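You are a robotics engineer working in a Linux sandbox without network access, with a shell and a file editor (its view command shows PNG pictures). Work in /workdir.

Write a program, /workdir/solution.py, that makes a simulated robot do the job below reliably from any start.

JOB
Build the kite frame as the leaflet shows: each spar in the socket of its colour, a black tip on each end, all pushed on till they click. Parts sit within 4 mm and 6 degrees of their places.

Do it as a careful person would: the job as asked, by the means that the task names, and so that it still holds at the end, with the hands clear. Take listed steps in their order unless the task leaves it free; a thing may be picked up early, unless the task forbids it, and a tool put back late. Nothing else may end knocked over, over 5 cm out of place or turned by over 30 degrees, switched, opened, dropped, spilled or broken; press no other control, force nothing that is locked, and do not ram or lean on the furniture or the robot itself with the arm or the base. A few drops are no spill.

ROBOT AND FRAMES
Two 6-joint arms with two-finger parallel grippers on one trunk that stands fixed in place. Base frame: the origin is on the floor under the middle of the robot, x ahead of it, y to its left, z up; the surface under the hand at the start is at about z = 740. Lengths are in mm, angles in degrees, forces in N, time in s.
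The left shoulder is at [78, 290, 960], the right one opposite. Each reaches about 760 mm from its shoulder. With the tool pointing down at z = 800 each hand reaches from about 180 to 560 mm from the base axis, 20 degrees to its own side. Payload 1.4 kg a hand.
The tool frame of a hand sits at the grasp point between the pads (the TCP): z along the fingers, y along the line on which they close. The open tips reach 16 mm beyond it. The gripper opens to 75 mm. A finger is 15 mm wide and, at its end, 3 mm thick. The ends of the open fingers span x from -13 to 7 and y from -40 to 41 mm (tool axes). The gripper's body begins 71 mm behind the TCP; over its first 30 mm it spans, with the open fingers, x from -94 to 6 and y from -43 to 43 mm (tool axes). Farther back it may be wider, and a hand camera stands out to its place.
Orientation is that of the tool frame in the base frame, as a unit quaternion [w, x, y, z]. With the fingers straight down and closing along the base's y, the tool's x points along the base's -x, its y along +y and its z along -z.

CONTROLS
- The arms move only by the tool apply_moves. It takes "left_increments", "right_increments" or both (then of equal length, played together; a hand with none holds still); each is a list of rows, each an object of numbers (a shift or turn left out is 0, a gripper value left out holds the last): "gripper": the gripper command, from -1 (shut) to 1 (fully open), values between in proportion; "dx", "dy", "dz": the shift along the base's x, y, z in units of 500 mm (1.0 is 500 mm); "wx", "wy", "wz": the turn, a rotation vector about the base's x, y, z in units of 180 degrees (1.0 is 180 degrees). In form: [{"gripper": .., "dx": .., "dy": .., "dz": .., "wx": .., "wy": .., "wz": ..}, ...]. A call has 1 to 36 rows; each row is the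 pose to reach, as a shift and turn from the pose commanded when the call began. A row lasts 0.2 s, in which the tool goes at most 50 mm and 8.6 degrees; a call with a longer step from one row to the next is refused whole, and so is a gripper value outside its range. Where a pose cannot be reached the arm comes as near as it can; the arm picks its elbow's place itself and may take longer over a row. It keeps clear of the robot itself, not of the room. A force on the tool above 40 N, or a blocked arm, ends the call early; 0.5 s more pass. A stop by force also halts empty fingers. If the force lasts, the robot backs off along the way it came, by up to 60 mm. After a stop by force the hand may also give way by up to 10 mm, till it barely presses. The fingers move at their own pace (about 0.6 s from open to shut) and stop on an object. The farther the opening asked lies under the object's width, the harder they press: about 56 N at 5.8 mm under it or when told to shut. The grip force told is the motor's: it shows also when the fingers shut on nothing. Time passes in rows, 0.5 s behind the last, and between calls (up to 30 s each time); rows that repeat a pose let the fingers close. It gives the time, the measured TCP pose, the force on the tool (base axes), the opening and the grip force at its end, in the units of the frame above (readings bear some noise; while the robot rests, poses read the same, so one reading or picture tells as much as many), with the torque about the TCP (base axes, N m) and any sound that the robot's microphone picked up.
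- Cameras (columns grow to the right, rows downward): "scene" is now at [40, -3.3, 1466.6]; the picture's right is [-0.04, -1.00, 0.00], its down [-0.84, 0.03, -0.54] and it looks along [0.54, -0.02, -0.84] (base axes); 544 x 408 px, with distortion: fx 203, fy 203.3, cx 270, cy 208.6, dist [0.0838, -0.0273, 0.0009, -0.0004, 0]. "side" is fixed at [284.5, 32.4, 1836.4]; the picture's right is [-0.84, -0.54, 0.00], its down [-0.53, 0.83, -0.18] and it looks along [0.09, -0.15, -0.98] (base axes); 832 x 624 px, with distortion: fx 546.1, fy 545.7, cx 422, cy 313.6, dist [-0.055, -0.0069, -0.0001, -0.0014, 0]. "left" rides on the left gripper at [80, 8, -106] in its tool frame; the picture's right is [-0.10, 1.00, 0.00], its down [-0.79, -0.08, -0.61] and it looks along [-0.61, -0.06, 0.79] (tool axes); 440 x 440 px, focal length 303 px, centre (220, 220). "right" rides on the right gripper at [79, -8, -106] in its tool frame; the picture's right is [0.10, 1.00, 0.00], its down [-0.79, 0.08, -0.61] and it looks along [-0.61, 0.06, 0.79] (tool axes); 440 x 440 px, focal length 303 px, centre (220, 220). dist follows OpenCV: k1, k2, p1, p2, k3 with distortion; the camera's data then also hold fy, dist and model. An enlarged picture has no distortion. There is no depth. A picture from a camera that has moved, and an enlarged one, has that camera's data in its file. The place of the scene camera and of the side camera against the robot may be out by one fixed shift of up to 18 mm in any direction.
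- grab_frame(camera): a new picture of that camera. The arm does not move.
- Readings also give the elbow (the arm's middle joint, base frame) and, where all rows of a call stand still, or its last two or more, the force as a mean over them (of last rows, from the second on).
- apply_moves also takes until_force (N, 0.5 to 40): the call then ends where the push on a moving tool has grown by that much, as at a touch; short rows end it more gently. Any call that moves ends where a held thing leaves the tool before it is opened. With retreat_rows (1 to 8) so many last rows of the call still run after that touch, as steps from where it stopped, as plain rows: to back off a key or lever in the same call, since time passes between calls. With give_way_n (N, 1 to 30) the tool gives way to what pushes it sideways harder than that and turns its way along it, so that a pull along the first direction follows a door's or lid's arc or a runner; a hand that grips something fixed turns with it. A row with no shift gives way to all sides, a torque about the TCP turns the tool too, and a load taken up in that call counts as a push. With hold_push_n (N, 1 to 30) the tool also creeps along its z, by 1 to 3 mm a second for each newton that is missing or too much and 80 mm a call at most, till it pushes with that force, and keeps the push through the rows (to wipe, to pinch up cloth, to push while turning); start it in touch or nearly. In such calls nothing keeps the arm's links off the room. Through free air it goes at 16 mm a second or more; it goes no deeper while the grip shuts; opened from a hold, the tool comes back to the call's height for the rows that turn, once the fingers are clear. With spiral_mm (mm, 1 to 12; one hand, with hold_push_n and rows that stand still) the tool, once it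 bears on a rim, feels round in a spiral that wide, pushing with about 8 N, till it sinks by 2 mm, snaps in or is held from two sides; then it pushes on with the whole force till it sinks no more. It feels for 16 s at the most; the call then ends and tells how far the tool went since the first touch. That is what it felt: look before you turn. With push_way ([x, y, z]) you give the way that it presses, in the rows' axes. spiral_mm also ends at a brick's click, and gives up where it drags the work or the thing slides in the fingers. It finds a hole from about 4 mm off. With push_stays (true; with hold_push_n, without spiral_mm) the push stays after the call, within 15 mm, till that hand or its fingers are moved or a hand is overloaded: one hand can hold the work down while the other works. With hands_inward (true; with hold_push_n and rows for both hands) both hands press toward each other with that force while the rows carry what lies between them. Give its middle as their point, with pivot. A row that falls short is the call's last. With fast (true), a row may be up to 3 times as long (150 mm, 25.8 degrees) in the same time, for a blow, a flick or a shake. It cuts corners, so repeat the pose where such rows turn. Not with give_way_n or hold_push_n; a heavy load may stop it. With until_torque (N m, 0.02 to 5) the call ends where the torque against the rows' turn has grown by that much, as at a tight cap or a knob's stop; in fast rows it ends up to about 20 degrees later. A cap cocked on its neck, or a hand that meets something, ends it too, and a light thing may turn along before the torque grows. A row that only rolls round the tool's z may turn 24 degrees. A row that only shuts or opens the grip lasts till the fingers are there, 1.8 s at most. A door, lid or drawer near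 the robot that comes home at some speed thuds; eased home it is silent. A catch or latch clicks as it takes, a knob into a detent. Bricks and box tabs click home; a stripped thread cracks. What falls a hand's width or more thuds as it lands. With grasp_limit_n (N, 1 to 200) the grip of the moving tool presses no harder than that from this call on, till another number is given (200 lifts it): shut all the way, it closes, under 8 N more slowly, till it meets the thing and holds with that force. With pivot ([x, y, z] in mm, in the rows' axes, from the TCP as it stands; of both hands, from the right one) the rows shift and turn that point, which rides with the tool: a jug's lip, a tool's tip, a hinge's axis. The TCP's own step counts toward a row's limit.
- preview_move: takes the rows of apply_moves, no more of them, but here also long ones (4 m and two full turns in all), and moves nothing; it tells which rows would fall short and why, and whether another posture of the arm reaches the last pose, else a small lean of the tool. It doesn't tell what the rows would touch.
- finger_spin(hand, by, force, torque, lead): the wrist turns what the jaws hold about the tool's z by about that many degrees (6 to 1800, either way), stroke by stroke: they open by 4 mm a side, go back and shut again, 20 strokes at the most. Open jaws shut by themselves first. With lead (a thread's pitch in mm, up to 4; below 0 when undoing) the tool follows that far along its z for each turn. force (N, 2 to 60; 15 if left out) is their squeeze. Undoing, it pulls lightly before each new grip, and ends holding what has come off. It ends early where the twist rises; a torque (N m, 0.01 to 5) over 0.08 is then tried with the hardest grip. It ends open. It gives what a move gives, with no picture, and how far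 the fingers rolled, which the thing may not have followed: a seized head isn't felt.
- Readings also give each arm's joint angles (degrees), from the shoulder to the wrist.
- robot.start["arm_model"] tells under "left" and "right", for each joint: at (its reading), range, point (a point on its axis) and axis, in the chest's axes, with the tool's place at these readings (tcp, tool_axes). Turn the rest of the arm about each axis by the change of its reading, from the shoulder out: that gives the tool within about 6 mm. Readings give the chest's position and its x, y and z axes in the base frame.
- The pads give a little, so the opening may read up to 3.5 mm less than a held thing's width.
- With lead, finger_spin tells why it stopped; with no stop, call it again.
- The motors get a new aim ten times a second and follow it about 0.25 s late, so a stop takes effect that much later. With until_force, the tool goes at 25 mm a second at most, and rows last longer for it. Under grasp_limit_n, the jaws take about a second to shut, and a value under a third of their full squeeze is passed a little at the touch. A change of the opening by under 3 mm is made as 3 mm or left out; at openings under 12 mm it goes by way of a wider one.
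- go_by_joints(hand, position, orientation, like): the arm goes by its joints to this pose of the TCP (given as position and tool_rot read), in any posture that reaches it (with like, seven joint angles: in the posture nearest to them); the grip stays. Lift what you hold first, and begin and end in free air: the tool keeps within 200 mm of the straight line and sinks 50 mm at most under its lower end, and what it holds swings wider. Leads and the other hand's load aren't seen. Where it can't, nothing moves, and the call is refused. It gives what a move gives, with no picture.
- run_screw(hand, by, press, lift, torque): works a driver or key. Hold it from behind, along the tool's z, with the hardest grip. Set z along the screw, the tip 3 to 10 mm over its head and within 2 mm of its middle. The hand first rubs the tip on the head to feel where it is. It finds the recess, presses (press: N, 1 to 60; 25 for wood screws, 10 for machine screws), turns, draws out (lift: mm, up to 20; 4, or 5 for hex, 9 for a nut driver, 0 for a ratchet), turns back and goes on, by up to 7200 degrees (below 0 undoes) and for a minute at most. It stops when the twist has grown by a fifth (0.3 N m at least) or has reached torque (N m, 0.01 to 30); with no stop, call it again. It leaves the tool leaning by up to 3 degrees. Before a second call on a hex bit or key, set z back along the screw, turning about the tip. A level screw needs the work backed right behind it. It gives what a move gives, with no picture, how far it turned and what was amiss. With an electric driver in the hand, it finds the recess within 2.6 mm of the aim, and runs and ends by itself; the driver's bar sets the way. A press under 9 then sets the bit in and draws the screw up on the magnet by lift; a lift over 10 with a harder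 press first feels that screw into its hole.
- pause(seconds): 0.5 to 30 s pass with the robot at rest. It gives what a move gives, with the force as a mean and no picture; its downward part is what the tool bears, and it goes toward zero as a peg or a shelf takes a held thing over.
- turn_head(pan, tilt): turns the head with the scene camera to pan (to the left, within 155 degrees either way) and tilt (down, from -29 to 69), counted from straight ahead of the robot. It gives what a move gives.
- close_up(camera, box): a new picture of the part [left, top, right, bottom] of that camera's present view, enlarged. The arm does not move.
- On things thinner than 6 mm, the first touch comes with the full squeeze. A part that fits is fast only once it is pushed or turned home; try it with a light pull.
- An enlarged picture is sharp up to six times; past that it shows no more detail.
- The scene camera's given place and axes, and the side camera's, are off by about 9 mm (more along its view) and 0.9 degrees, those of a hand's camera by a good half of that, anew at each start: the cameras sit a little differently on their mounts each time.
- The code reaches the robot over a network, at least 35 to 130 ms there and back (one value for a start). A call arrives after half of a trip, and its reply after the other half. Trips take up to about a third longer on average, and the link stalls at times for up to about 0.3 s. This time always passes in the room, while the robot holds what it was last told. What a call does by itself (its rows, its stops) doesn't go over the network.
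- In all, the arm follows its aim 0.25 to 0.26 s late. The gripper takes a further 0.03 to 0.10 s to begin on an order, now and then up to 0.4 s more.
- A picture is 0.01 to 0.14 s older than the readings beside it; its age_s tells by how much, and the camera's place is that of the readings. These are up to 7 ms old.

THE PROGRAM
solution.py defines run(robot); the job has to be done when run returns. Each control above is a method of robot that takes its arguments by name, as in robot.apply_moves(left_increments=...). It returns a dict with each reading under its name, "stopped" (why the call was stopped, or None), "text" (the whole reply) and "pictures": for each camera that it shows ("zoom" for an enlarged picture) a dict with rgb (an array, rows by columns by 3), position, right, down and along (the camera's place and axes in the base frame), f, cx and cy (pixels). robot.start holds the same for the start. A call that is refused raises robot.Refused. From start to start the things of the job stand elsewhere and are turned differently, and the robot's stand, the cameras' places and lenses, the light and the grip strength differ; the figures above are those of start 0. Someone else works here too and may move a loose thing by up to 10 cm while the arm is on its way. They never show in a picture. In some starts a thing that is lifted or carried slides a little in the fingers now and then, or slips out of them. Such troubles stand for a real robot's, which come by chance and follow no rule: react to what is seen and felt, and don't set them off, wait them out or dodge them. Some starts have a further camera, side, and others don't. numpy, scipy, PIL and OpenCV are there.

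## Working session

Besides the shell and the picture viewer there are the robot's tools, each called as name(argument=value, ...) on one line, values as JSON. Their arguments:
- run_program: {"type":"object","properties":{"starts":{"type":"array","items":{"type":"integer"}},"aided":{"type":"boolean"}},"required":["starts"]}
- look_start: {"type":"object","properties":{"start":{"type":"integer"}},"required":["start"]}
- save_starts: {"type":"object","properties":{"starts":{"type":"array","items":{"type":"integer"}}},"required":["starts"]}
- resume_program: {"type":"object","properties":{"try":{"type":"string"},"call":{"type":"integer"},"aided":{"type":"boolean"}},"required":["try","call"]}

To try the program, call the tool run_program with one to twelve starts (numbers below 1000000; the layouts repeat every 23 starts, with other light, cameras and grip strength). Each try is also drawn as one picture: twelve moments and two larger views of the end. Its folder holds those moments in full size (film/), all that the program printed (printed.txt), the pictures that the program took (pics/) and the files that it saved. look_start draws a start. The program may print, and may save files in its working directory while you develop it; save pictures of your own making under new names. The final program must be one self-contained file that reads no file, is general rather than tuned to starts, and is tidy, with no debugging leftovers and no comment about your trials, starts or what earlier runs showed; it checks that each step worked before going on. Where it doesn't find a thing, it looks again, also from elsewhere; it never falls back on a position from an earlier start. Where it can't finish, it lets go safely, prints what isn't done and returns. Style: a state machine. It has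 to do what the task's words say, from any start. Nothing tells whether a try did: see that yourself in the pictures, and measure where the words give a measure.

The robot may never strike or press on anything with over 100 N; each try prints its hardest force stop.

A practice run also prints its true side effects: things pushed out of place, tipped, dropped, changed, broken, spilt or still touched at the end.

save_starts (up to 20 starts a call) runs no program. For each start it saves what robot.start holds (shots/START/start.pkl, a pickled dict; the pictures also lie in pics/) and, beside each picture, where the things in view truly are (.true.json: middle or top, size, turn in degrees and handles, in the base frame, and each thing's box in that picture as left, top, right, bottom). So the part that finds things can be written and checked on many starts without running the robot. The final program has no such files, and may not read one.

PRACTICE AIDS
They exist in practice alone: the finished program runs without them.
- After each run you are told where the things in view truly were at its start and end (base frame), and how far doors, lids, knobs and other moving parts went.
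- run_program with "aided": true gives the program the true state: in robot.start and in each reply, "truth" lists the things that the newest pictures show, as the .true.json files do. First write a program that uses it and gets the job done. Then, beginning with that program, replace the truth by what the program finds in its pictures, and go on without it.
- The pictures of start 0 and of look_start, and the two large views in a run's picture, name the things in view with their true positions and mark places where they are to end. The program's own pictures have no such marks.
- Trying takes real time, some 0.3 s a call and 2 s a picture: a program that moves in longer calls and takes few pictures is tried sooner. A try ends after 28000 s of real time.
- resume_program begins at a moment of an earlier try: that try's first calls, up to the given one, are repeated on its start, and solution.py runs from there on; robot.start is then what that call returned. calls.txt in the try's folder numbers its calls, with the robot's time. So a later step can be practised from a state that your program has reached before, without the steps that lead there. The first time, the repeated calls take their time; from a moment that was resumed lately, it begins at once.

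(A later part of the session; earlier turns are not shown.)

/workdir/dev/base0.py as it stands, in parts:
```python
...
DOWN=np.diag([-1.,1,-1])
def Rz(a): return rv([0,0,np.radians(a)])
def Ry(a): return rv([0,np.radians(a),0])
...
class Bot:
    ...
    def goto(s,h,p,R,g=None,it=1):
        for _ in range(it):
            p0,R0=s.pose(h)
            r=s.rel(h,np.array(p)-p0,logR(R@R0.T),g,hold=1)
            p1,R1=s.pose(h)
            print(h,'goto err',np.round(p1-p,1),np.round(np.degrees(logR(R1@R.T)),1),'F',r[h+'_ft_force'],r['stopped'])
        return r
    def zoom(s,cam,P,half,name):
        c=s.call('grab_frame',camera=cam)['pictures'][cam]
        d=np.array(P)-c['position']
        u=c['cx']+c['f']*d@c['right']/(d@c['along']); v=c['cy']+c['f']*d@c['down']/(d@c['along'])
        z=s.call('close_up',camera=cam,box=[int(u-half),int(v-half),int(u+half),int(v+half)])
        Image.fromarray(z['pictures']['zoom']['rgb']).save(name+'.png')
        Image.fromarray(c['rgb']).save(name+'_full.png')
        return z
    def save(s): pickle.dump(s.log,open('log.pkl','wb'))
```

run_program(starts=[0], aided=true)

```text
start 0: the program ran to its end; ended at 55 s after 65 calls; force stops 0; side effects: none; picture: runs/004_start0/film.png
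truly, at the start (base frame, mm): centre cross middle [531.0, 52.0, 757.0], turned 156.0 degrees; yellow spar middle [510.0, -218.0, 759.0], turned -123.0 degrees; spar tip middle [385.0, 340.0, 761.0], turned 12.0 degrees; blue spar middle [536.0, -194.0, 759.0], turned -123.0 degrees; spar tip middle [405.0, -394.0, 761.0], turned 22.0 degrees; red spar middle [554.0, -166.0, 759.0], turned -123.0 degrees; spar tip middle [428.0, 350.0, 761.0], turned 12.0 degrees; green spar middle [499.0, -252.0, 759.0], turned -123.0 degrees; spar tip middle [445.0, -378.0, 761.0], turned 22.0 degrees; tip board middle [406.0, 344.0, 748.0], turned -77.0 degrees; tip board middle [425.0, -387.0, 748.0], turned -68.0 degrees
truly, at the end (base frame, mm): centre cross middle [531.0, 52.0, 757.0], turned 156.0 degrees; yellow spar middle [510.0, -218.0, 759.0], turned -123.0 degrees; spar tip middle [385.0, 340.0, 761.0], turned 12.0 degrees; blue spar middle [536.0, -194.0, 759.0], turned -123.0 degrees; spar tip middle [405.0, -394.0, 761.0], turned 22.0 degrees; red spar middle [554.0, -166.0, 759.0], turned -123.0 degrees; spar tip middle [428.0, 350.0, 761.0], turned 12.0 degrees; green spar middle [499.0, -252.0, 759.0], turned -123.0 degrees; spar tip middle [445.0, -378.0, 761.0], turned 22.0 degrees; tip board middle [406.0, 344.0, 748.0], turned -77.0 degrees; tip board middle [425.0, -387.0, 748.0], turned -68.0 degrees; spar rest middle [520.0, -203.0, 750.0], turned -123.0 degrees
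0.3, 19.7] 51.7
2 1 [-0.3  0.   0.1] [-0.    0.   -0.11] [0.5, -0.1, 0.3] [19.3, 45.1, 0.0, 72.3, 63.1, 90.3, 19.7] 52.5
2 1 [0. 0. 0.] [0. 0. 0.] [0.6, -1.5, 0.5] [19.3, 45.1, 0.0, 72.3, 63.1, 90.3, 19.7] 53.4
2 1 [-0.2 -0.3  0.2] [0. 0. 0.] [1.2, 0.6, -0.8] [19.4, 45.1, 0.0, 72.3, 63.2, 90.3, 19.7] 54.3
2 1 [-0.2  0.1  0.2] [0. 0. 0.] [-0.7, 0.0, -0.6] [19.3, 45.1, 0.0, 72.2, 63.2, 90.3, 19.7] 55.1
{'stopped': None, 'text': 'left hand would fall short: row 1, 2 (row 1: joint 4 at its end (1 is at the shoulder); short by 79.0 mm and 0.0 degrees; no clear posture reaches the last pose from here)', 'left hand would fall short': 'row 1, 2 (row 1: joint 4 at its end (1 is at the shoulder); short by 79.0 mm and 0.0 degrees; no clear posture reaches the last pose from here)', 'truth': [{'name': 'centre cross', 'centre': [531.0, 52.0, 757.0], 'size': [64.0, 64.0, 34.0], 'yaw': 156.0, 'tilt': 0, 'foot_top_z': [740.0, 774.0]}, {'name': 'yellow spar', 'centre': [510.0, -218.0, 759.0], 'size': [10.0, 10.0, 116.0], 'yaw': -123.0, 'tilt': 90, 'foot_top_z': [753.0, 765.0]}, {'name': 'spar tip', 'centre': [385.0, 340.0, 761.0], 'size': [14.0, 14.0, 26.0], 'yaw': 12.0, 'tilt': 90, 'foot_top_z': [753.0, 769.0]}, {'name': 'blue spar', 'centre': [536.0, -194.0, 759.0], 'size': [10.0, 10.0, 241.0], 'yaw': -123.0, 'tilt': 90, 'foot_top_z': [753.0, 765.0]}, {'name': 'spar tip', 'centre': [405.0, -394.0, 761.0], 'size': [14.0, 14.0, 26.0], 'yaw': 22.0, 'tilt': 90, 'foot_top_z': [753.0, 769.0]}, {'name': 'red spar', 'centre': [554.0, -166.0, 759.0], 'size': [10.0, 10.0, 161.0], 'yaw': -123.0, 'tilt': 90, 'foot_top_z': [752.0, 765.0]}, {'name': 'spar tip', 'centre': [428.0, 350.0, 761.0], 'size': [14.0, 14.0, 26.0], 'yaw': 12.0, 'tilt': 90, 'foot_top_z': [753.0, 769.0]}, {'name': 'green spar',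 'centre': [499.0, -252.0, 759.0], 'size': [10.0, 10.0, 161.0], 'yaw': -123.0, 'tilt': 90, 'foot_top_z': [752.0, 765.0]}, {'name': 'spar tip', 'centre': [445.0, -378.0, 761.0], 'size': [14.0, 14.0, 26.0], 'yaw': 22.0, 'tilt': 90, 'foot_top_z': [753.0, 769.0]}, {'name': 'tip board', 'centre': [406.0, 344.0, 748.0], 'size': [44.0, 92.0, 16.0], 'yaw': -77.0, 'tilt': 0, 'foot_top_z': [740.0, 756.0]}, {'name': 'tip board', 'centre': [425.0, -387.0, 748.0], 'size': [44.0, 92.0, 16.0], 'yaw': -68.0, 'tilt': 0, 'foot_top_z': [740.0, 756.0]}, {'name': 'spar rest', 'centre': [520.0, -203.0, 750.0], 'size': [144.0, 150.0, 20.0], 'yaw': -123.0, 'tilt': 0, 'foot_top_z': [740.0, 760.0]}], 'pictures': {}}
```

```bash
cd /workdir; d=$(ls -d runs/* | tail -1); ls $d/pics | wc -l; cut -c1-900 $d/printed.txt
```

```text
8
left goto err [-2.4 -2.7  1.6] [-0.2 -0.1 -0.1] F [-9.3, 1.6, -0.6] None
1.1418898105621338 time: 2.1
left_position: [437.6, 147.3, 851.6]
left_tool_rot: [0.001, 0.001, 1.0, -0.002]
left_ft_force: [-9.3, 1.6, -0.6]
left_wrist_torque: [-0.01, -0.02, 0.09]
left_gripper_width: 75.0
left_grasp_force: 0.0
left_joint angles: [19.9, 43.7, 0.0, 73.6, 62.6, 89.8, 19.8]
left_elbow: [249.8, 230.8, 1150.8]
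right_position: [264.4, -460.1, 1022.1]
right_tool_rot: [0.0, 0.003, 1.0, -0.006]
right_ft_force: [0.1, -0.3, 0.5]
right_wrist_torque: [0.0, -0.03, -0.01]
right_gripper_width: 75.0
right_grasp_force: 0.0
right_joint angles: [-32.5, 5.4, 0.0, 89.3, 84.9, 90.6, -32.2]
right_elbow: [98.1, -324.1, 1223.1]
left joints allow a turn about the tool's z of: [140.0, -100.0]
chest position: [-0.1, 0.0, 959.9]
chest axes: [[1.0, 0.0, 0.0], [0.0, 1.0, 0.0], [0.0, 0.0, 1.0]]
head pan, tilt: [-2.2, 57.5] dict_keys(['stopped', 'text', 'time', 'left_position', 'left_tool_rot', 'left_ft_force', 'left_wrist_torque', 'left_gripper_width', 'left_grasp_force', 'left_joint angles', 'left_elbow', 'right_position', 'right_tool_rot', 'right_ft_force', 'right_wrist_torque', 'right_gripper_width', 'right_grasp_force', 'right_joint angles', 'right_elbow', "left joints allow a turn about the tool's z of", 'chest position', 'chest axes', 'head pan, tilt', 'truth', 'pictures']) dict_keys([]) [{'name': 'centre cross', 'centre': [531.0, 52.0, 757.0], 'size': [64.0, 64.0, 34.0], 'yaw': 156.0, 'tilt': 0, 'foot_top_z': [740.0, 774.0]}, {'name': 'yellow spar', 'centre': [510.0, -218.0, 759.0], 'size': [10.0, 10.0, 116.0], 'yaw': -123.0, 'tilt': 90, 'foot_top_z': [753.0, 765.0]}, {'name': 'spar tip', 'centre': [385.0, 340.0, 761.0], 'size': [14.0, 14.0, 26.0], 'yaw': 12.0, 'tilt': 9
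left goto err [0.6 0.2 0.5] [-0.3 -0.2 -0.1] F [-4.9, 1.8, 0.0] None
left goto err [ 0.3  0.3 -0.9] [-0.2  0.   0. ] F [-4.2, 1.2, -0.3] None
left goto err [0.8 0.8 1. ] [ 0.3  0.2 -0.1] F [-5.4, 2.1, -0.3] None
0 1 [ 0.6 -0.1  0.6] [ 0.   -0.11  0.11] [-5.1, 1.9, -0.1] [19.4, 44.7, 0.0, 71.9, 63.6, 90.2, 19.4] 6.0
0 1 [ 0.5  0.1 -0.4] [0. 0. 0.] [-5.7, 2.0, -0.4] [19.4, 44.9, 0.0, 71.6, 63.8, 90.2, 19.4] 6.9
0 1 [ 0.9 -0.2 -0.1] [0. 0. 0.] [-5.3, 1.6, 0.5] [19.4, 45.1, 0.0, 71.3, 63.8, 90.2, 19.4] 7.7
0 1 [ 0.8 -0.3 -0.2] [0. 0. 0.] [-5.4, 2.0, 0.4] [19.4, 45.3, 0.0, 70.9, 64.0, 90.3, 19.4] 8.5
0 1 [1.4 0.  0.6] [0. 0. 0.] [-5.7, 1.6, -0.2] [19.4, 45.7, 0.0, 70.2, 64.4, 90.3, 19.4] 9.3
0 1 [ 1.9 -0.5  0.6] [0. 0. 0.] [-4.6, -0.4, 0.7] [19.3, 46.0, 0.0, 69.4, 64.7, 90.3, 19.3] 10.2
0 -1 [ 0.  -0.1  0.2] [0. 0. 0.] [-3.5, 0.3, 0.4] [19.3, 46.0, 0.0, 69.4, 64.8, 90.3, 19.4] 11.0
0 -1 [ 0.1 -0.4  0.1] [ 0.   -0.11 -0.  ] [1.7, -1.2, 1.0] [19.4, 46.0, 0.0, 69.4, 64.7, 90.3, 19.4] 11.8
0 -1 [-2.3  0.8 -1.8] [-0.    0.46  0.  ] [3.0, -0.5, 0.8] [19.4, 46.0, 0.0, 69.9, 64.7, 90.3, 19.4] 12.6
0 -1 [-0.2 -0.2  0. ] [0. 0. 0.] [3.0, -1.4, 0.8] [19.4, 46.0, 0.0, 69.9, 64.7, 90.3, 19.4] 13.4
0 -1 [-2.   1.  -2.1] [0.23 0.46 0.  ] [-1.7, -0.2, 0.6] [19.3, 46.0, 0.0, 70.4, 64.6, 90.3, 19.4] 14.2
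0 -1 [-0.9 -0.3 -0.6] [0. 0. 0.] [7.3, -3.4, 0.7] [19.4, 45.9, 0.0, 70.7, 64.5, 90.3, 19.4] 15.1
0 -1 [-2.5  1.4 -3.2] [0.12 0.34 0.12] [9.4, -3.9, 0.1] [19.3, 45.8, 0.0, 71.7, 63.9, 90.2, 19.4] 15.9
0 -1 [-0.4 -0.3 -0.6] [-0.   -0.11 -0.12] [5.5, -1.5, -0.2] [19.4, 45.7, 0.0, 72.1, 63.6, 90.2, 19.4] 16.7
0 -1 [-2.2 -0.4 -0.1] [-0.    0.11  0.  ] [1.6, 0.6, 0.1] [19.6, 45.3, 0.0, 72.8, 63.4, 90.2, 19.5] 17.6
0 -1 [0.  0.4 0.6] [ 0.   -0.11 -0.  ] [5.3, -0.9, 0.0] [19.5, 45.1, 0.0, 73.0, 63.2, 90.2, 19.6] 18.4
0 1 [-0.4  0.8 -0.2] [0.   0.11 0.12] [0.2, 0.1, -1.0] [19.4, 45.1, 0.0, 73.0, 63.3, 90.2, 19.5] 19.2
0 1 [ 0.1 -0.2  0.1] [0. 0. 0.] [2.0, -1.2, -0.7] [19.5, 45.1, 0.0, 73.0, 63.3, 90.2, 19.5] 20.0
0 1 [-0.1  0.   0. ] [0. 0. 0.] [-2.7, 1.6, -1.4] [19.4, 45.1, 0.0, 73.0, 63.3, 90.2, 19.5] 20.9
0 1 [ 2.  -0.4  1.3] [-0.11 -0.34 -0.  ] [-2.4, 0.3, -1.3] [19.4, 45.1, 0.0, 72.6, 63.3, 90.2, 19.5] 21.7
1 1 [ 0.3  0.6 -0.1] [ 0.   -0.    0.11] [-4.6, 0.5, -1.3] [19.3, 45.1, 0.0, 72.6, 63.3, 90.3, 19.5] 22.6
1 1 [0.2 0.  0.1] [0. 0. 0.] [-0.5, 0.6, -0.5] [19.3, 45.1, 0.0, 72.6, 63.3, 90.3, 19.5] 23.4
1 1 [0.1 0.6 0.5] [ 0.   -0.    0.11] [-1.3, 0.0, -0.7] [19.2, 45.1, 0.0, 72.6, 63.3, 90.3, 19.5] 24.2
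1 1 [ 0.4  0.5 -0.2] [0. 0. 0.] [0.2, -0.8, -1.2] [19.1, 45.1, 0.0, 72.6, 63.3, 90.3, 19.5] 25.0
1 1 [ 0.7  1.3 -0.1] [ 0.   -0.12  0.11] [2.3, -0.7, -0.6] [19.0, 45.1, 0.0, 72.6, 63.3, 90.3, 19.4] 25.9
1 1 [0. 0. 0.] [0. 0. 0.] [3.1, -1.2, -0.9] [19.0, 45.1, 0.0, 72.6, 63.3, 90.3, 19.4] 26.7
1 -1 [0.  0.1 0. ] [0. 0. 0.] [2.5, -0.8, -0.4] [19.0, 45.1, 0.0, 72.6, 63.3, 90.3, 19.4] 27.5
1 -1 [-0.1 -0.1  0. ] [0. 0. 0.] [1.1, -0.9, -0.7] [19.0, 45.1, 0.0, 72.6, 63.3, 90.3, 19.4] 28.3
1 -1 [-0.2 -0.2  0. ] [0. 0. 0.] [-0.8, -0.1, -0.8] [19.0, 45.1, 0.0, 72.6, 63.3, 90.3, 19.4] 29.1
1 -1 [ 0.2 -0.7  0. ] [0. 0. 0.] [-4.1, 0.0, -0.6] [19.1, 45.1, 0.0, 72.5, 63.3, 90.3, 19.4] 30.0
1 -1 [-0.2 -0.9  0.4] [-0.12  0.   -0.11] [-2.2, -0.1, -0.4] [19.2, 45.1, 0.0, 72.5, 63.3, 90.3, 19.5] 30.8
1 -1 [-0.1 -0.4  0. ] [-0.    0.   -0.11] [-1.9, 1.2, -0.9] [19.3, 45.1, 0.0, 72.5, 63.3, 90.3, 19.5] 31.7
1 -1 [-0.1 -0.4  0. ] [0. 0. 0.] [-1.4, 1.8, -1.4] [19.3, 45.1, 0.0, 72.5, 63.3, 90.3, 19.5] 32.5
1 -1 [ 0.  -0.2  0. ] [ 0.   -0.12  0.11] [-3.2, 3.1, -0.5] [19.3, 45.1, 0.0, 72.4, 63.3, 90.3, 19.6] 33.3
1 -1 [ 0.5 -1.4  0.8] [ 0.   -0.11 -0.  ] [-4.4, 2.5, -0.8] [19.5, 45.1, 0.0, 72.2, 63.3, 90.3, 19.7] 34.2
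1 -1 [0.1 0.  0. ] [0. 0. 0.] [-3.9, 1.9, -0.8] [19.5, 45.1, 0.0, 72.2, 63.3, 90.3, 19.7] 35.0
1 1 [0.  0.  0.2] [0. 0. 0.] [-1.9, 0.5, -1.1] [19.5, 45.1, 0.0, 72.2, 63.4, 90.3, 19.7] 36.0
1 1 [ 0.3  0.1 -0.1] [-0.   -0.11 -0.12] [-0.6, 0.4, -0.7] [19.4, 45.1, 0.0, 72.2, 63.3, 90.3, 19.7] 36.8
1 1 [0. 0. 0.] [0. 0. 0.] [-0.5, -0.2, -0.7] [19.4, 45.1, 0.0, 72.2, 63.3, 90.3, 19.7] 37.7
1 1 [0.3 1.3 0. ] [ 0.   -0.    0.11] [-1.4, -0.3, -0.4] [19.3, 45.1, 0.0, 72.2, 63.3, 90.3, 19.7] 38.5
2 1 [-0.3 -0.4  0.1] [-0.    0.11  0.  ] [-2.4, 0.8, -1.0] [19.3, 45.1, 0.0, 72.2, 63.4, 90.3, 19.7] 39.3
2 1 [-0.3 -0.3  0.2] [0. 0. 0.] [-1.9, 0.3, -0.5] [19.4, 45.1, 0.0, 72.2, 63.5, 90.3, 19.7] 40.1
2 1 [-0.5  0.   0.1] [-0.    0.11  0.  ] [-1.2, 1.9, -1.5] [19.4, 45.1, 0.0, 72.2, 63.6, 90.3, 19.7] 40.9
2 1 [0.1 0.3 1.2] [ 0.11  0.11 -0.  ] [-0.9, 0.0, -1.2] [19.4, 45.1, 0.0, 72.0, 63.9, 90.3, 19.7] 41.8
2 1 [-0.1  0.2  0.9] [0. 0. 0.] [0.4, 0.7, -0.9] [19.4, 45.0, 0.0, 71.8, 64.1, 90.3, 19.7] 42.6
2 1 [-0.2 -0.1  0.8] [-0.    0.11  0.  ] [-1.4, 0.2, -2.4] [19.4, 45.1, 0.0, 71.6, 64.4, 90.3, 19.7] 43.4
2 -1 [ 0.2 -0.3  0. ] [ 0.   -0.11 -0.  ] [1.5, -0.1, -0.9] [19.4, 45.0, 0.0, 71.6, 64.3, 90.3, 19.7] 44.2
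2 -1 [ 0.4  0.2 -0.2] [ 0.   -0.11 -0.  ] [3.5, -1.0, 0.1] [19.4, 45.1, 0.0, 71.6, 64.2, 90.3, 19.7] 45.1
2 -1 [ 0.  -0.3 -0.1] [0. 0. 0.] [2.4, -0.6, 0.5] [19.4, 45.1, 0.0, 71.6, 64.2, 90.3, 19.7] 45.9
2 -1 [ 0.7  0.4 -0.4] [-0.11 -0.11  0.  ] [-1.2, 0.8, 0.3] [19.3, 45.1, 0.0, 71.6, 64.1, 90.3, 19.7] 46.7
2 -1 [ 0.1 -0.1  0.1] [0. 0. 0.] [1.4, -0.1, 1.0] [19.3, 45.1, 0.0, 71.6, 64.0, 90.3, 19.7] 47.5
2 -1 [ 0.7 -0.4 -0.1] [-0.11 -0.11  0.  ] [4.3, -1.5, 1.4] [19.4, 45.1, 0.0, 71.7, 63.8, 90.3, 19.7] 48.4
2 -1 [ 0.5 -0.2 -0.4] [ 0.12 -0.11  0.11] [2.5, -1.8, 0.8] [19.3, 45.1, 0.0, 71.7, 63.6, 90.3, 19.7] 49.2
2 -1 [ 0.4 -0.1 -0.2] [ 0.   -0.11 -0.  ] [0.4, -0.3, 0.4] [19.3, 45.1, 0.0, 71.7, 63.5, 90.3, 19.7] 50.0
2 -1 [-0.2 -0.2 -0.5] [-0.11  0.   -0.11] [2.9, -0.5, 0.9] [19.3, 45.1, 0.0, 71.8, 63.4, 90.3, 19.7] 50.8
2 -1 [-0.7  0.8 -1.8] [0.11 0.11 0.11] [3.1, -0.5, 0.2] [19.3, 45.1, 0.0, 72.3, 63.1, 90.3, 19.7] 51.7
2 1 [-0.3  0.   0.1] [-0.    0.   -0.11] [0.5, -0.1, 0.3] [19.3, 45.1, 0.0, 72.3, 63.1, 90.3, 19.7] 52.5
2 1 [0. 0. 0.] [0. 0. 0.] [0.6, -1.5, 0.5] [19.3, 45.1, 0.0, 72.3, 63.1, 90.3, 19.7] 53.4
2 1 [-0.2 -0.3  0.2] [0. 0. 0.] [1.2, 0.6, -0.8] [19.4, 45.1, 0.0, 72.3, 63.2, 90.3, 19.7] 54.3
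2 1 [-0.2  0.1  0.2] [0. 0. 0.] [-0.7, 0.0, -0.6] [19.3, 45.1, 0.0, 72.2, 63.2, 90.3, 19.7] 55.1
{'stopped': None, 'text': 'left hand would fall short: row 1, 2 (row 1: joint 4 at its end (1 is at the shoulder); short by 79.0 mm and 0.0 degrees; no clear posture reaches the last pose from here)', 'left hand would fall short': 'row 1, 2 (row 1: joint 4 at its end (1 is at the shoulder); short by 79.0 mm and 0.0 degrees; no clear posture reaches the last pose from here)', 'truth': [{'name': 'centre cross', 'centre': [531.0, 52.0, 757.0], 'size': [64.0, 64.0, 34.0], 'yaw': 156.0, 'tilt': 0, 'foot_top_z': [740.0, 774.0]}, {'name': 'yellow spar', 'centre': [510.0, -218.0, 759.0], 'size': [10.0, 10.0, 116.0], 'yaw': -123.0, 'tilt': 90, 'foot_top_z': [753.0, 765.0]}, {'name': 'spar tip', 'centre': [385.0, 340.0, 761.0], 'size': [14.0, 14.0, 26.0], 'yaw': 12.0, 'tilt': 90, 'foot_top_z': [753.0, 769.0]}, {'name': 'blue spar', 'centre': [536.0, -194.0, 759.0], 'size': [10.0, 10.0, 241.0], 'ya
```

```bash
cd /workdir; cat dev/base0.py > solution.py; cat >> solution.py <<'E'
def run(robot):
    b=Bot(robot)
    # cross from the blue side
    b.goto('left',[440,92,810],Rz(-24)@Ry(-20)@DOWN,it=2)
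    b.zoom('left',[531,52,752],55,'cross1')
    b.goto('left',[500,66,800],Rz(-24)@DOWN,it=2)
    b.zoom('left',[531,52,752],70,'cross2')
    b.zoom('side',[500,66,880],90,'hand1')
    b.zoom('scene',[500,66,860],45,'hand2')
    b.goto('left',[400,250,900],DOWN)
    b.goto('left',[410,330,830],Rz(90)@DOWN,it=2)
    b.zoom('left',[406,344,761],75,'tipl')
    b.goto('right',[430,-130,820],Rz(-33)@DOWN,it=2)
    b.zoom('right',[480,-135,759],70,'plug')
    b.goto('right',[425,-400,850],DOWN)
    b.goto('right',[440,-410,820],Rz(100)@Ry(-15)@DOWN,it=2)
    b.zoom('right',[445,-378,761],40,'tipr')
    b.zoom('scene',[440,-410,880],45,'hand3')
    b.goto('right',[480,-100,900],Rz(90)@DOWN,g=-1,it=1)
    b.zoom('scene',[480,-100,970],60,'hand4')
    b.zoom('right',[480,-100,900],100,'fing')
    b.save()
E
cat > dev/mont.py <<'E'
import sys,glob
from PIL import Image, ImageDraw
def mont(files,out,cols=3,w=520):
    ims=[Image.open(f).convert('RGB') for f in files]
    ims=[i.resize((w,int(i.height*w/i.width)),Image.LANCZOS) for i in ims]
    h=max(i.height for i in ims); rows=(len(ims)+cols-1)//cols
    m=Image.new('RGB',(w*cols,h*rows))
    for k,i in enumerate(ims):
        ImageDraw.Draw(i).text((3,3),files[k].split('/')[-1],fill=(255,255,0))
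        m.paste(i,((k%cols)*w,(k//cols)*h))
    m.save(out)
if __name__=='__main__':
    mont(sys.argv[3:],'/workdir/pics/m.png',int(sys.argv[1]),int(sys.argv[2]))
E
```

```text
(no output)
```

run_program(starts=[0])

```text
start 0: the program ran to its end; ended at 33 s after 33 calls; force stops 0; side effects: none; picture: runs/005_start0/film.png
truly, at the start (base frame, mm): centre cross middle [531.0, 52.0, 757.0], turned 156.0 degrees; yellow spar middle [510.0, -218.0, 759.0], turned -123.0 degrees; spar tip middle [385.0, 340.0, 761.0], turned 12.0 degrees; blue spar middle [536.0, -194.0, 759.0], turned -123.0 degrees; spar tip middle [405.0, -394.0, 761.0], turned 22.0 degrees; red spar middle [554.0, -166.0, 759.0], turned -123.0 degrees; spar tip middle [428.0, 350.0, 761.0], turned 12.0 degrees; green spar middle [499.0, -252.0, 759.0], turned -123.0 degrees; spar tip middle [445.0, -378.0, 761.0], turned 22.0 degrees; tip board middle [406.0, 344.0, 748.0], turned -77.0 degrees; tip board middle [425.0, -387.0, 748.0], turned -68.0 degrees
truly, at the end (base frame, mm): centre cross middle [531.0, 52.0, 757.0], turned 156.0 degrees; yellow spar middle [510.0, -218.0, 759.0], turned -123.0 degrees; spar tip middle [385.0, 340.0, 761.0], turned 12.0 degrees; blue spar middle [536.0, -194.0, 759.0], turned -123.0 degrees; spar tip middle [405.0, -394.0, 761.0], turned 22.0 degrees; red spar middle [554.0, -166.0, 759.0], turned -123.0 degrees; spar tip middle [428.0, 350.0, 761.0], turned 12.0 degrees; green spar middle [499.0, -252.0, 759.0], turned -123.0 degrees; spar tip middle [445.0, -378.0, 761.0], turned 22.0 degrees; tip board middle [406.0, 344.0, 748.0], turned -77.0 degrees; spar rest middle [520.0, -203.0, 750.0], turned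 -123.0 degrees; tip board middle [425.0, -387.0, 748.0], turned -68.0 degrees; leaflet middle [827.0, -124.0, 873.0], turned -73.0 degrees
left goto err [-3.   0.1  0.9] [0.1 0.6 0.4] F [-5.0, 2.0, 0.1] None
left goto err [ 1.1 -0.6  1.1] [-0.1 -0.4 -0.3] F [-1.9, 1.0, 0.9] None
left goto err [-2.6  1.3  5.4] [-1.3 -3.2 -0.3] F [-7.4, 2.3, -0.4] None
left goto err [-8.2  4.2 -6.5] [ 0.1 -0.7 -0.4] F [-1.6, 1.9, 1.9] None
left goto err [ 4.5 -1.5 -0.9] [ 0.2 -0.6 -0.1] F [5.1, -1.1, 0.5] None
left goto err [-1.9 -0.3  2.2] [ 0.3 -0.  -0.5] F [0.8, -0.3, -0.3] None
left goto err [0.2 1.1 2.1] [ 0.3 -0.5  0.3] F [1.0, 0.7, -0.6] None
right goto err [-2.9 -1.3  4.1] [ 0.2 -0.1  0.4] F [-4.8, -3.7, 0.6] None
right goto err [ 1.1 -0.4 -0.3] [0.  0.  0.1] F [-5.0, -2.5, -0.5] None
right goto err [-0.2  3.3 -3.7] [-0.3 -0.3 -0.7] F [0.6, 1.8, 0.1] None
right goto err [ 5.3 -2.2  3.2] [-1.  -0.8  0.1] F [0.1, 1.2, 0.7] None
right goto err [-0.2 -0.9  0.7] [ 0. -0. -0.] F [0.8, -0.4, 0.7] None
right goto err [-3.5  2.5 -1.6] [1.3 0.6 0.2] F [-9.5, -5.9, -2.6] None
```

```bash
cd /workdir; d=$(ls -d runs/* | tail -1); cd $d; python3 ../../dev/mont.py 3 520 cross1.png cross2.png tipl.png plug.png tipr.png fing_full.png hand1.png hand2.png hand3.png hand4.png cross2_full.png tipr_full.png
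```

```text
(no output)
```

View /workdir/pics/m.png

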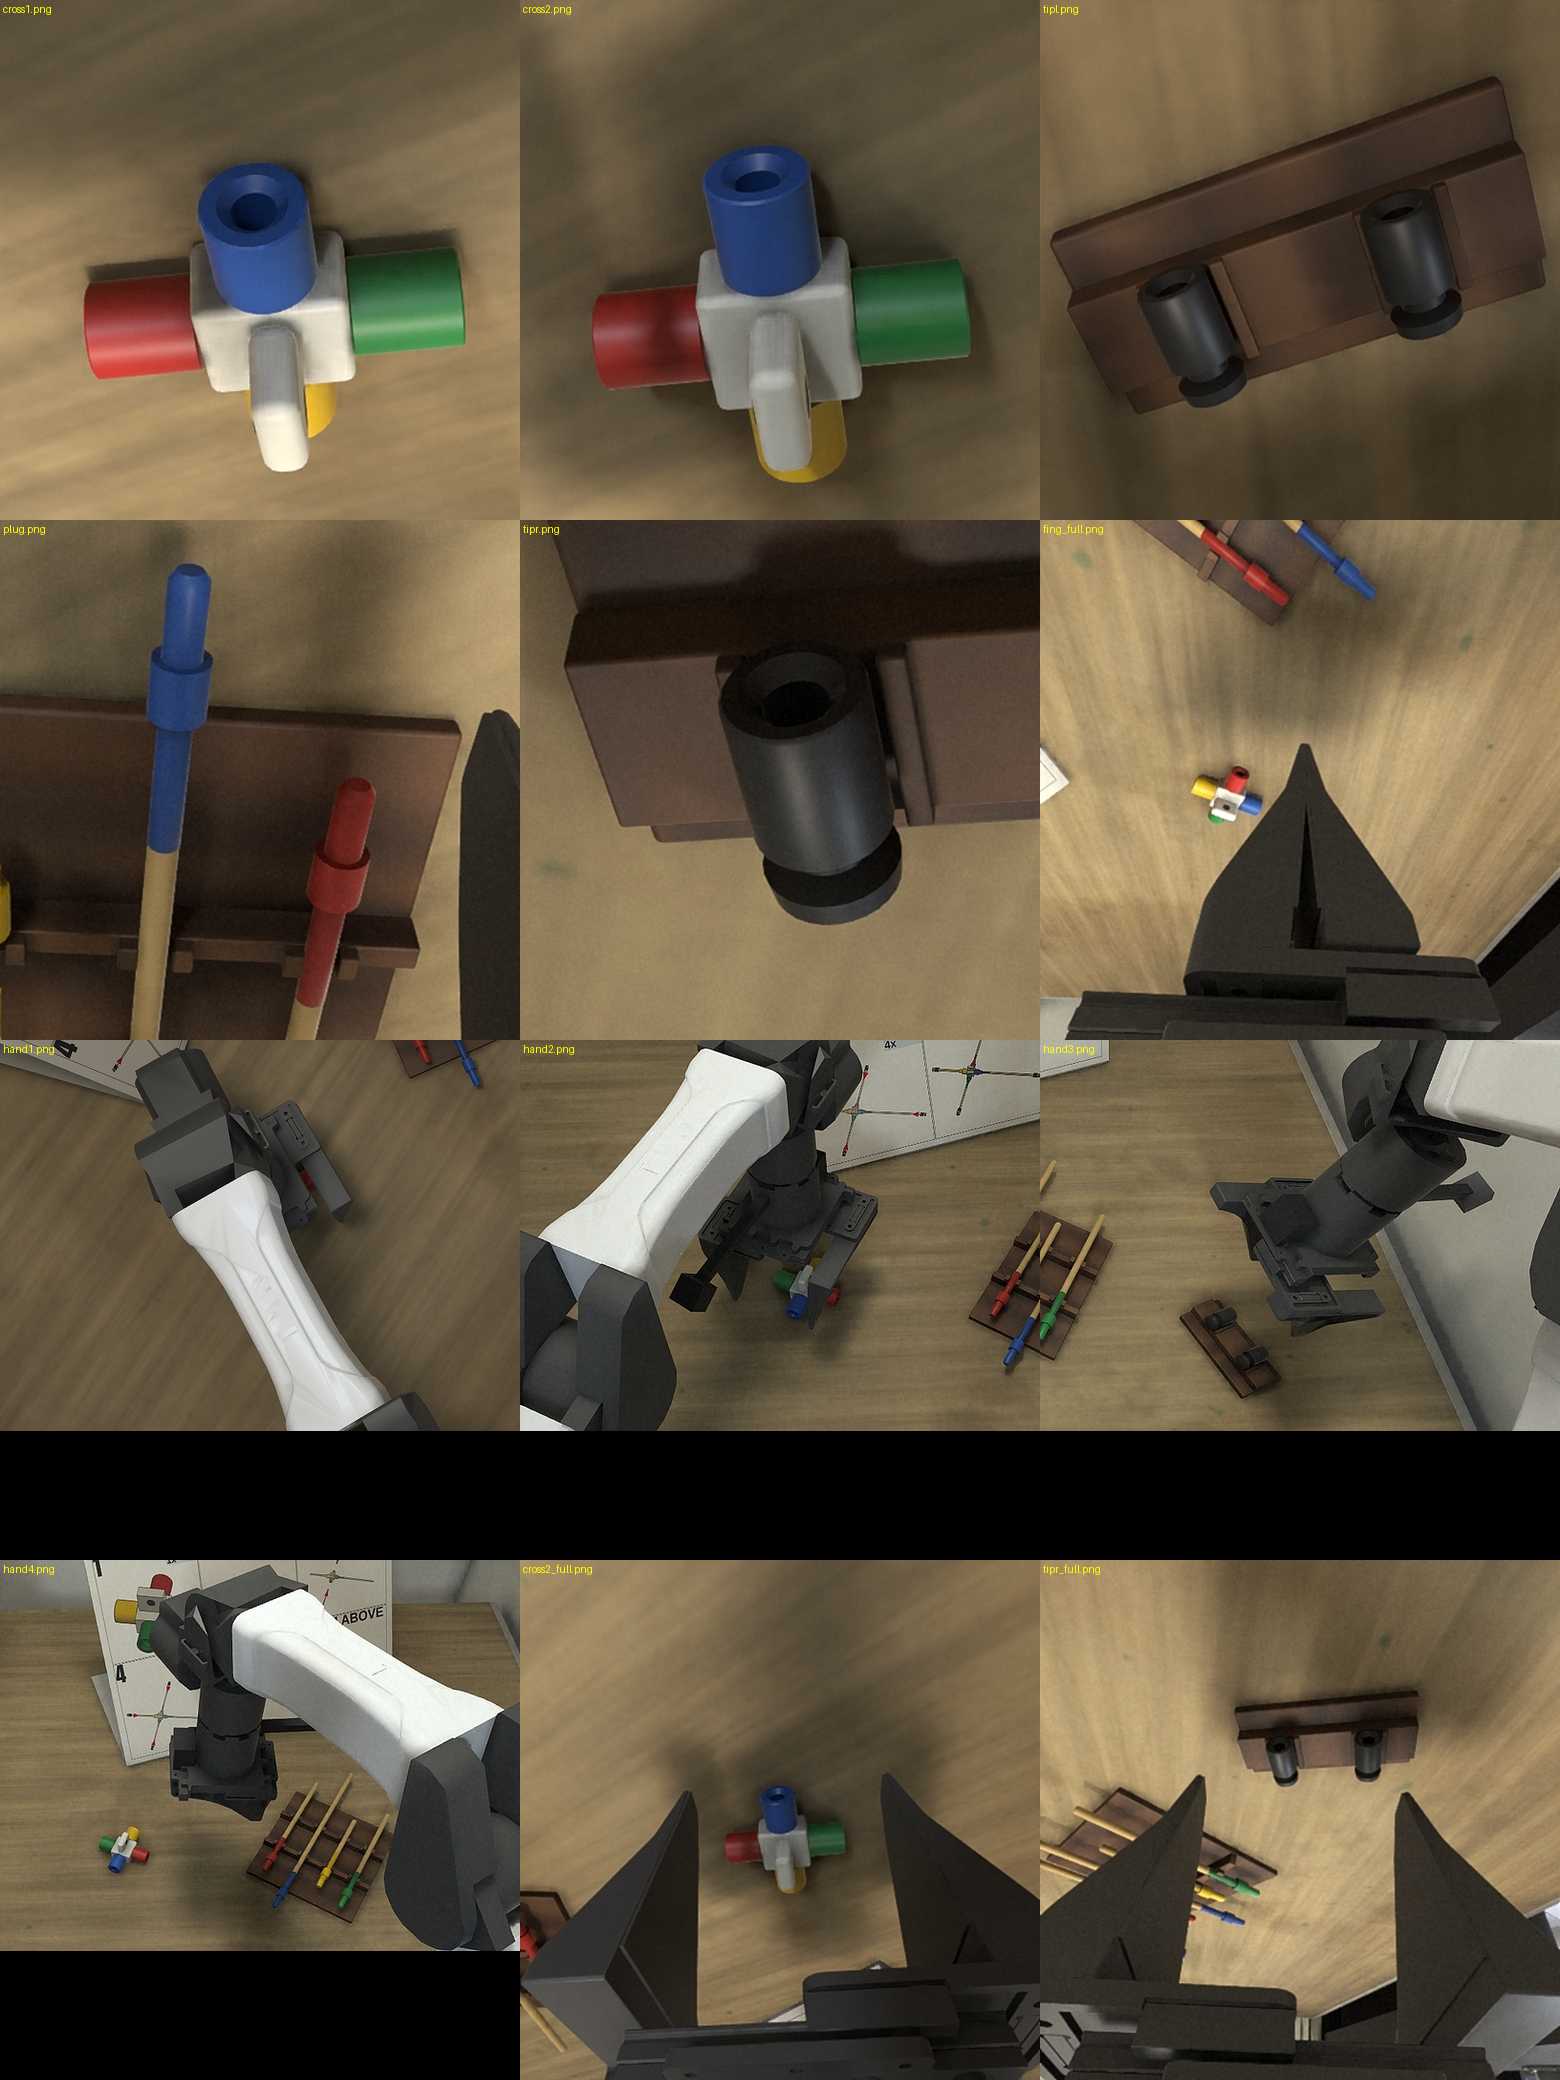

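```bash
cd /workdir; cat > dev/kin0.py <<'E'
import pickle,numpy as np,sys
sys.path.insert(0,'dev')
from base0 import *
np.set_printoptions(precision=2,suppress=True,linewidth=170)
for s in (0,1,2,5,12):
  d=pickle.load(open(f'shots/{s}/start.pkl','rb'))
  for h in ('left','right'):
    m=d['arm_model'][h]
    P=np.array(m['point']);A=np.array(m['axis']);at=m['at'];T=np.array(m['tool_axes']);tcp=np.array(m['tcp'])
    # J5-J6 intersection
    t=np.linalg.lstsq(np.c_[A[5],-A[6]],P[6]-P[5],rcond=None)[0]; W=P[5]+t[0]*A[5]
    def ang(v):
        rad=np.cross(A[1],[0,0,1]); return np.degrees(np.arctan2(v@rad,v[2]))
    print(s,h,P[0],'off',np.linalg.norm((P[1]-P[0])[:2]).round(2),P[1][2],'L',np.linalg.norm(P[3]-P[1]).round(2),np.linalg.norm(P[4]-P[3]).round(2),np.linalg.norm(W-P[4]).round(2),'lat',((W-P[0])@A[1]).round(2),'tcp',T@(tcp-W),
      'ang',np.round([ang(P[3]-P[1])-at[1],ang(P[4]-P[3])-at[1]-at[3],(ang(W-P[4])-at[1]-at[3]-at[4]+180)%360-180],2),T@A[6],np.round(T@A[5],3),at[6],at[5], np.round(T[2]@A[1],4))
E
python3 dev/kin0.py
```

```text
0 left [ 60.  300.  -40.9] off 20.05 0.0 L 263.94 252.22 73.98 lat -0.02 tcp [ 44.05   0.03 166.35] ang [ -0.02 -13.77  -0.08] [-0. -0. -1.] [-0.88 -0.47 -0.  ] 28.28 89.48 -0.0091
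0 right [  60.  -300.   -40.9] off 20.0 0.0 L 263.98 252.25 73.93 lat 0.01 tcp [ 44.01   0.03 166.31] ang [ -0.   -13.76  -0.02] [ 0. -0.  1.] [ 0.85  0.53 -0.  ] -32.19 90.59 -0.0103
1 left [ 60.  300.  -40.9] off 20.04 0.0 L 264.03 252.24 73.97 lat -0.02 tcp [ 43.98  -0.01 166.27] ang [ -0.01 -13.75  -0.  ] [ 0. -0. -1.] [-0.97 -0.23 -0.  ] 13.13 89.91 -0.0015
1 right [  60.  -300.   -40.9] off 19.97 0.0 L 264.01 252.28 74.03 lat 0.05 tcp [ 43.92  -0.04 166.27] ang [ -0.01 -13.76   0.02] [ 0. -0.  1.] [ 0.82 -0.57  0.  ] 34.59 90.25 -0.0044
2 left [ 60.  300.  -40.9] off 19.98 0.0 L 264.0 252.23 73.96 lat 0.05 tcp [ 44.04  -0.07 166.3 ] ang [ -0.   -13.76  -0.06] [ 0. -0. -1.] [-0.85  0.52 -0.  ] -31.59 90.48 0.0083
2 right [  60.  -300.   -40.9] off 20.0 0.0 L 264.0 252.27 74.0 lat 0.02 tcp [ 44.01  -0.04 166.22] ang [  0.01 -13.75   0.06] [ 0. -0.  1.] [ 0.83  0.56 -0.  ] -34.26 90.69 -0.012
5 left [ 60.  300.  -40.9] off 20.02 0.0 L 263.93 252.27 74.04 lat 0.02 tcp [ 43.98  -0.02 166.34] ang [ -0.01 -13.78   0.  ] [ 0. -0. -1.] [-0.83 -0.55  0.  ] 33.61 89.55 -0.0078
5 right [  60.  -300.   -40.9] off 19.97 0.0 L 263.99 252.23 74.02 lat 0.05 tcp [ 44.04  -0.01 166.3 ] ang [  0.01 -13.77  -0.  ] [-0. -0.  1.] [0.83 0.55 0.  ] -33.64 90.75 -0.0131
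12 left [ 60.  300.  -40.9] off 20.03 0.0 L 263.98 252.18 74.08 lat 0.04 tcp [ 43.95  -0.05 166.22] ang [  0.01 -13.78  -0.  ] [-0. -0. -1.] [-0.87 -0.5  -0.  ] 29.85 89.6 -0.007
12 right [  60.  -300.   -40.9] off 20.0 0.0 L 263.99 252.17 74.04 lat -0.03 tcp [ 43.94  -0.03 166.32] ang [  0.   -13.77  -0.02] [0. 0. 1.] [0.84 0.55 0.  ] -33.27 90.6 -0.0105
```

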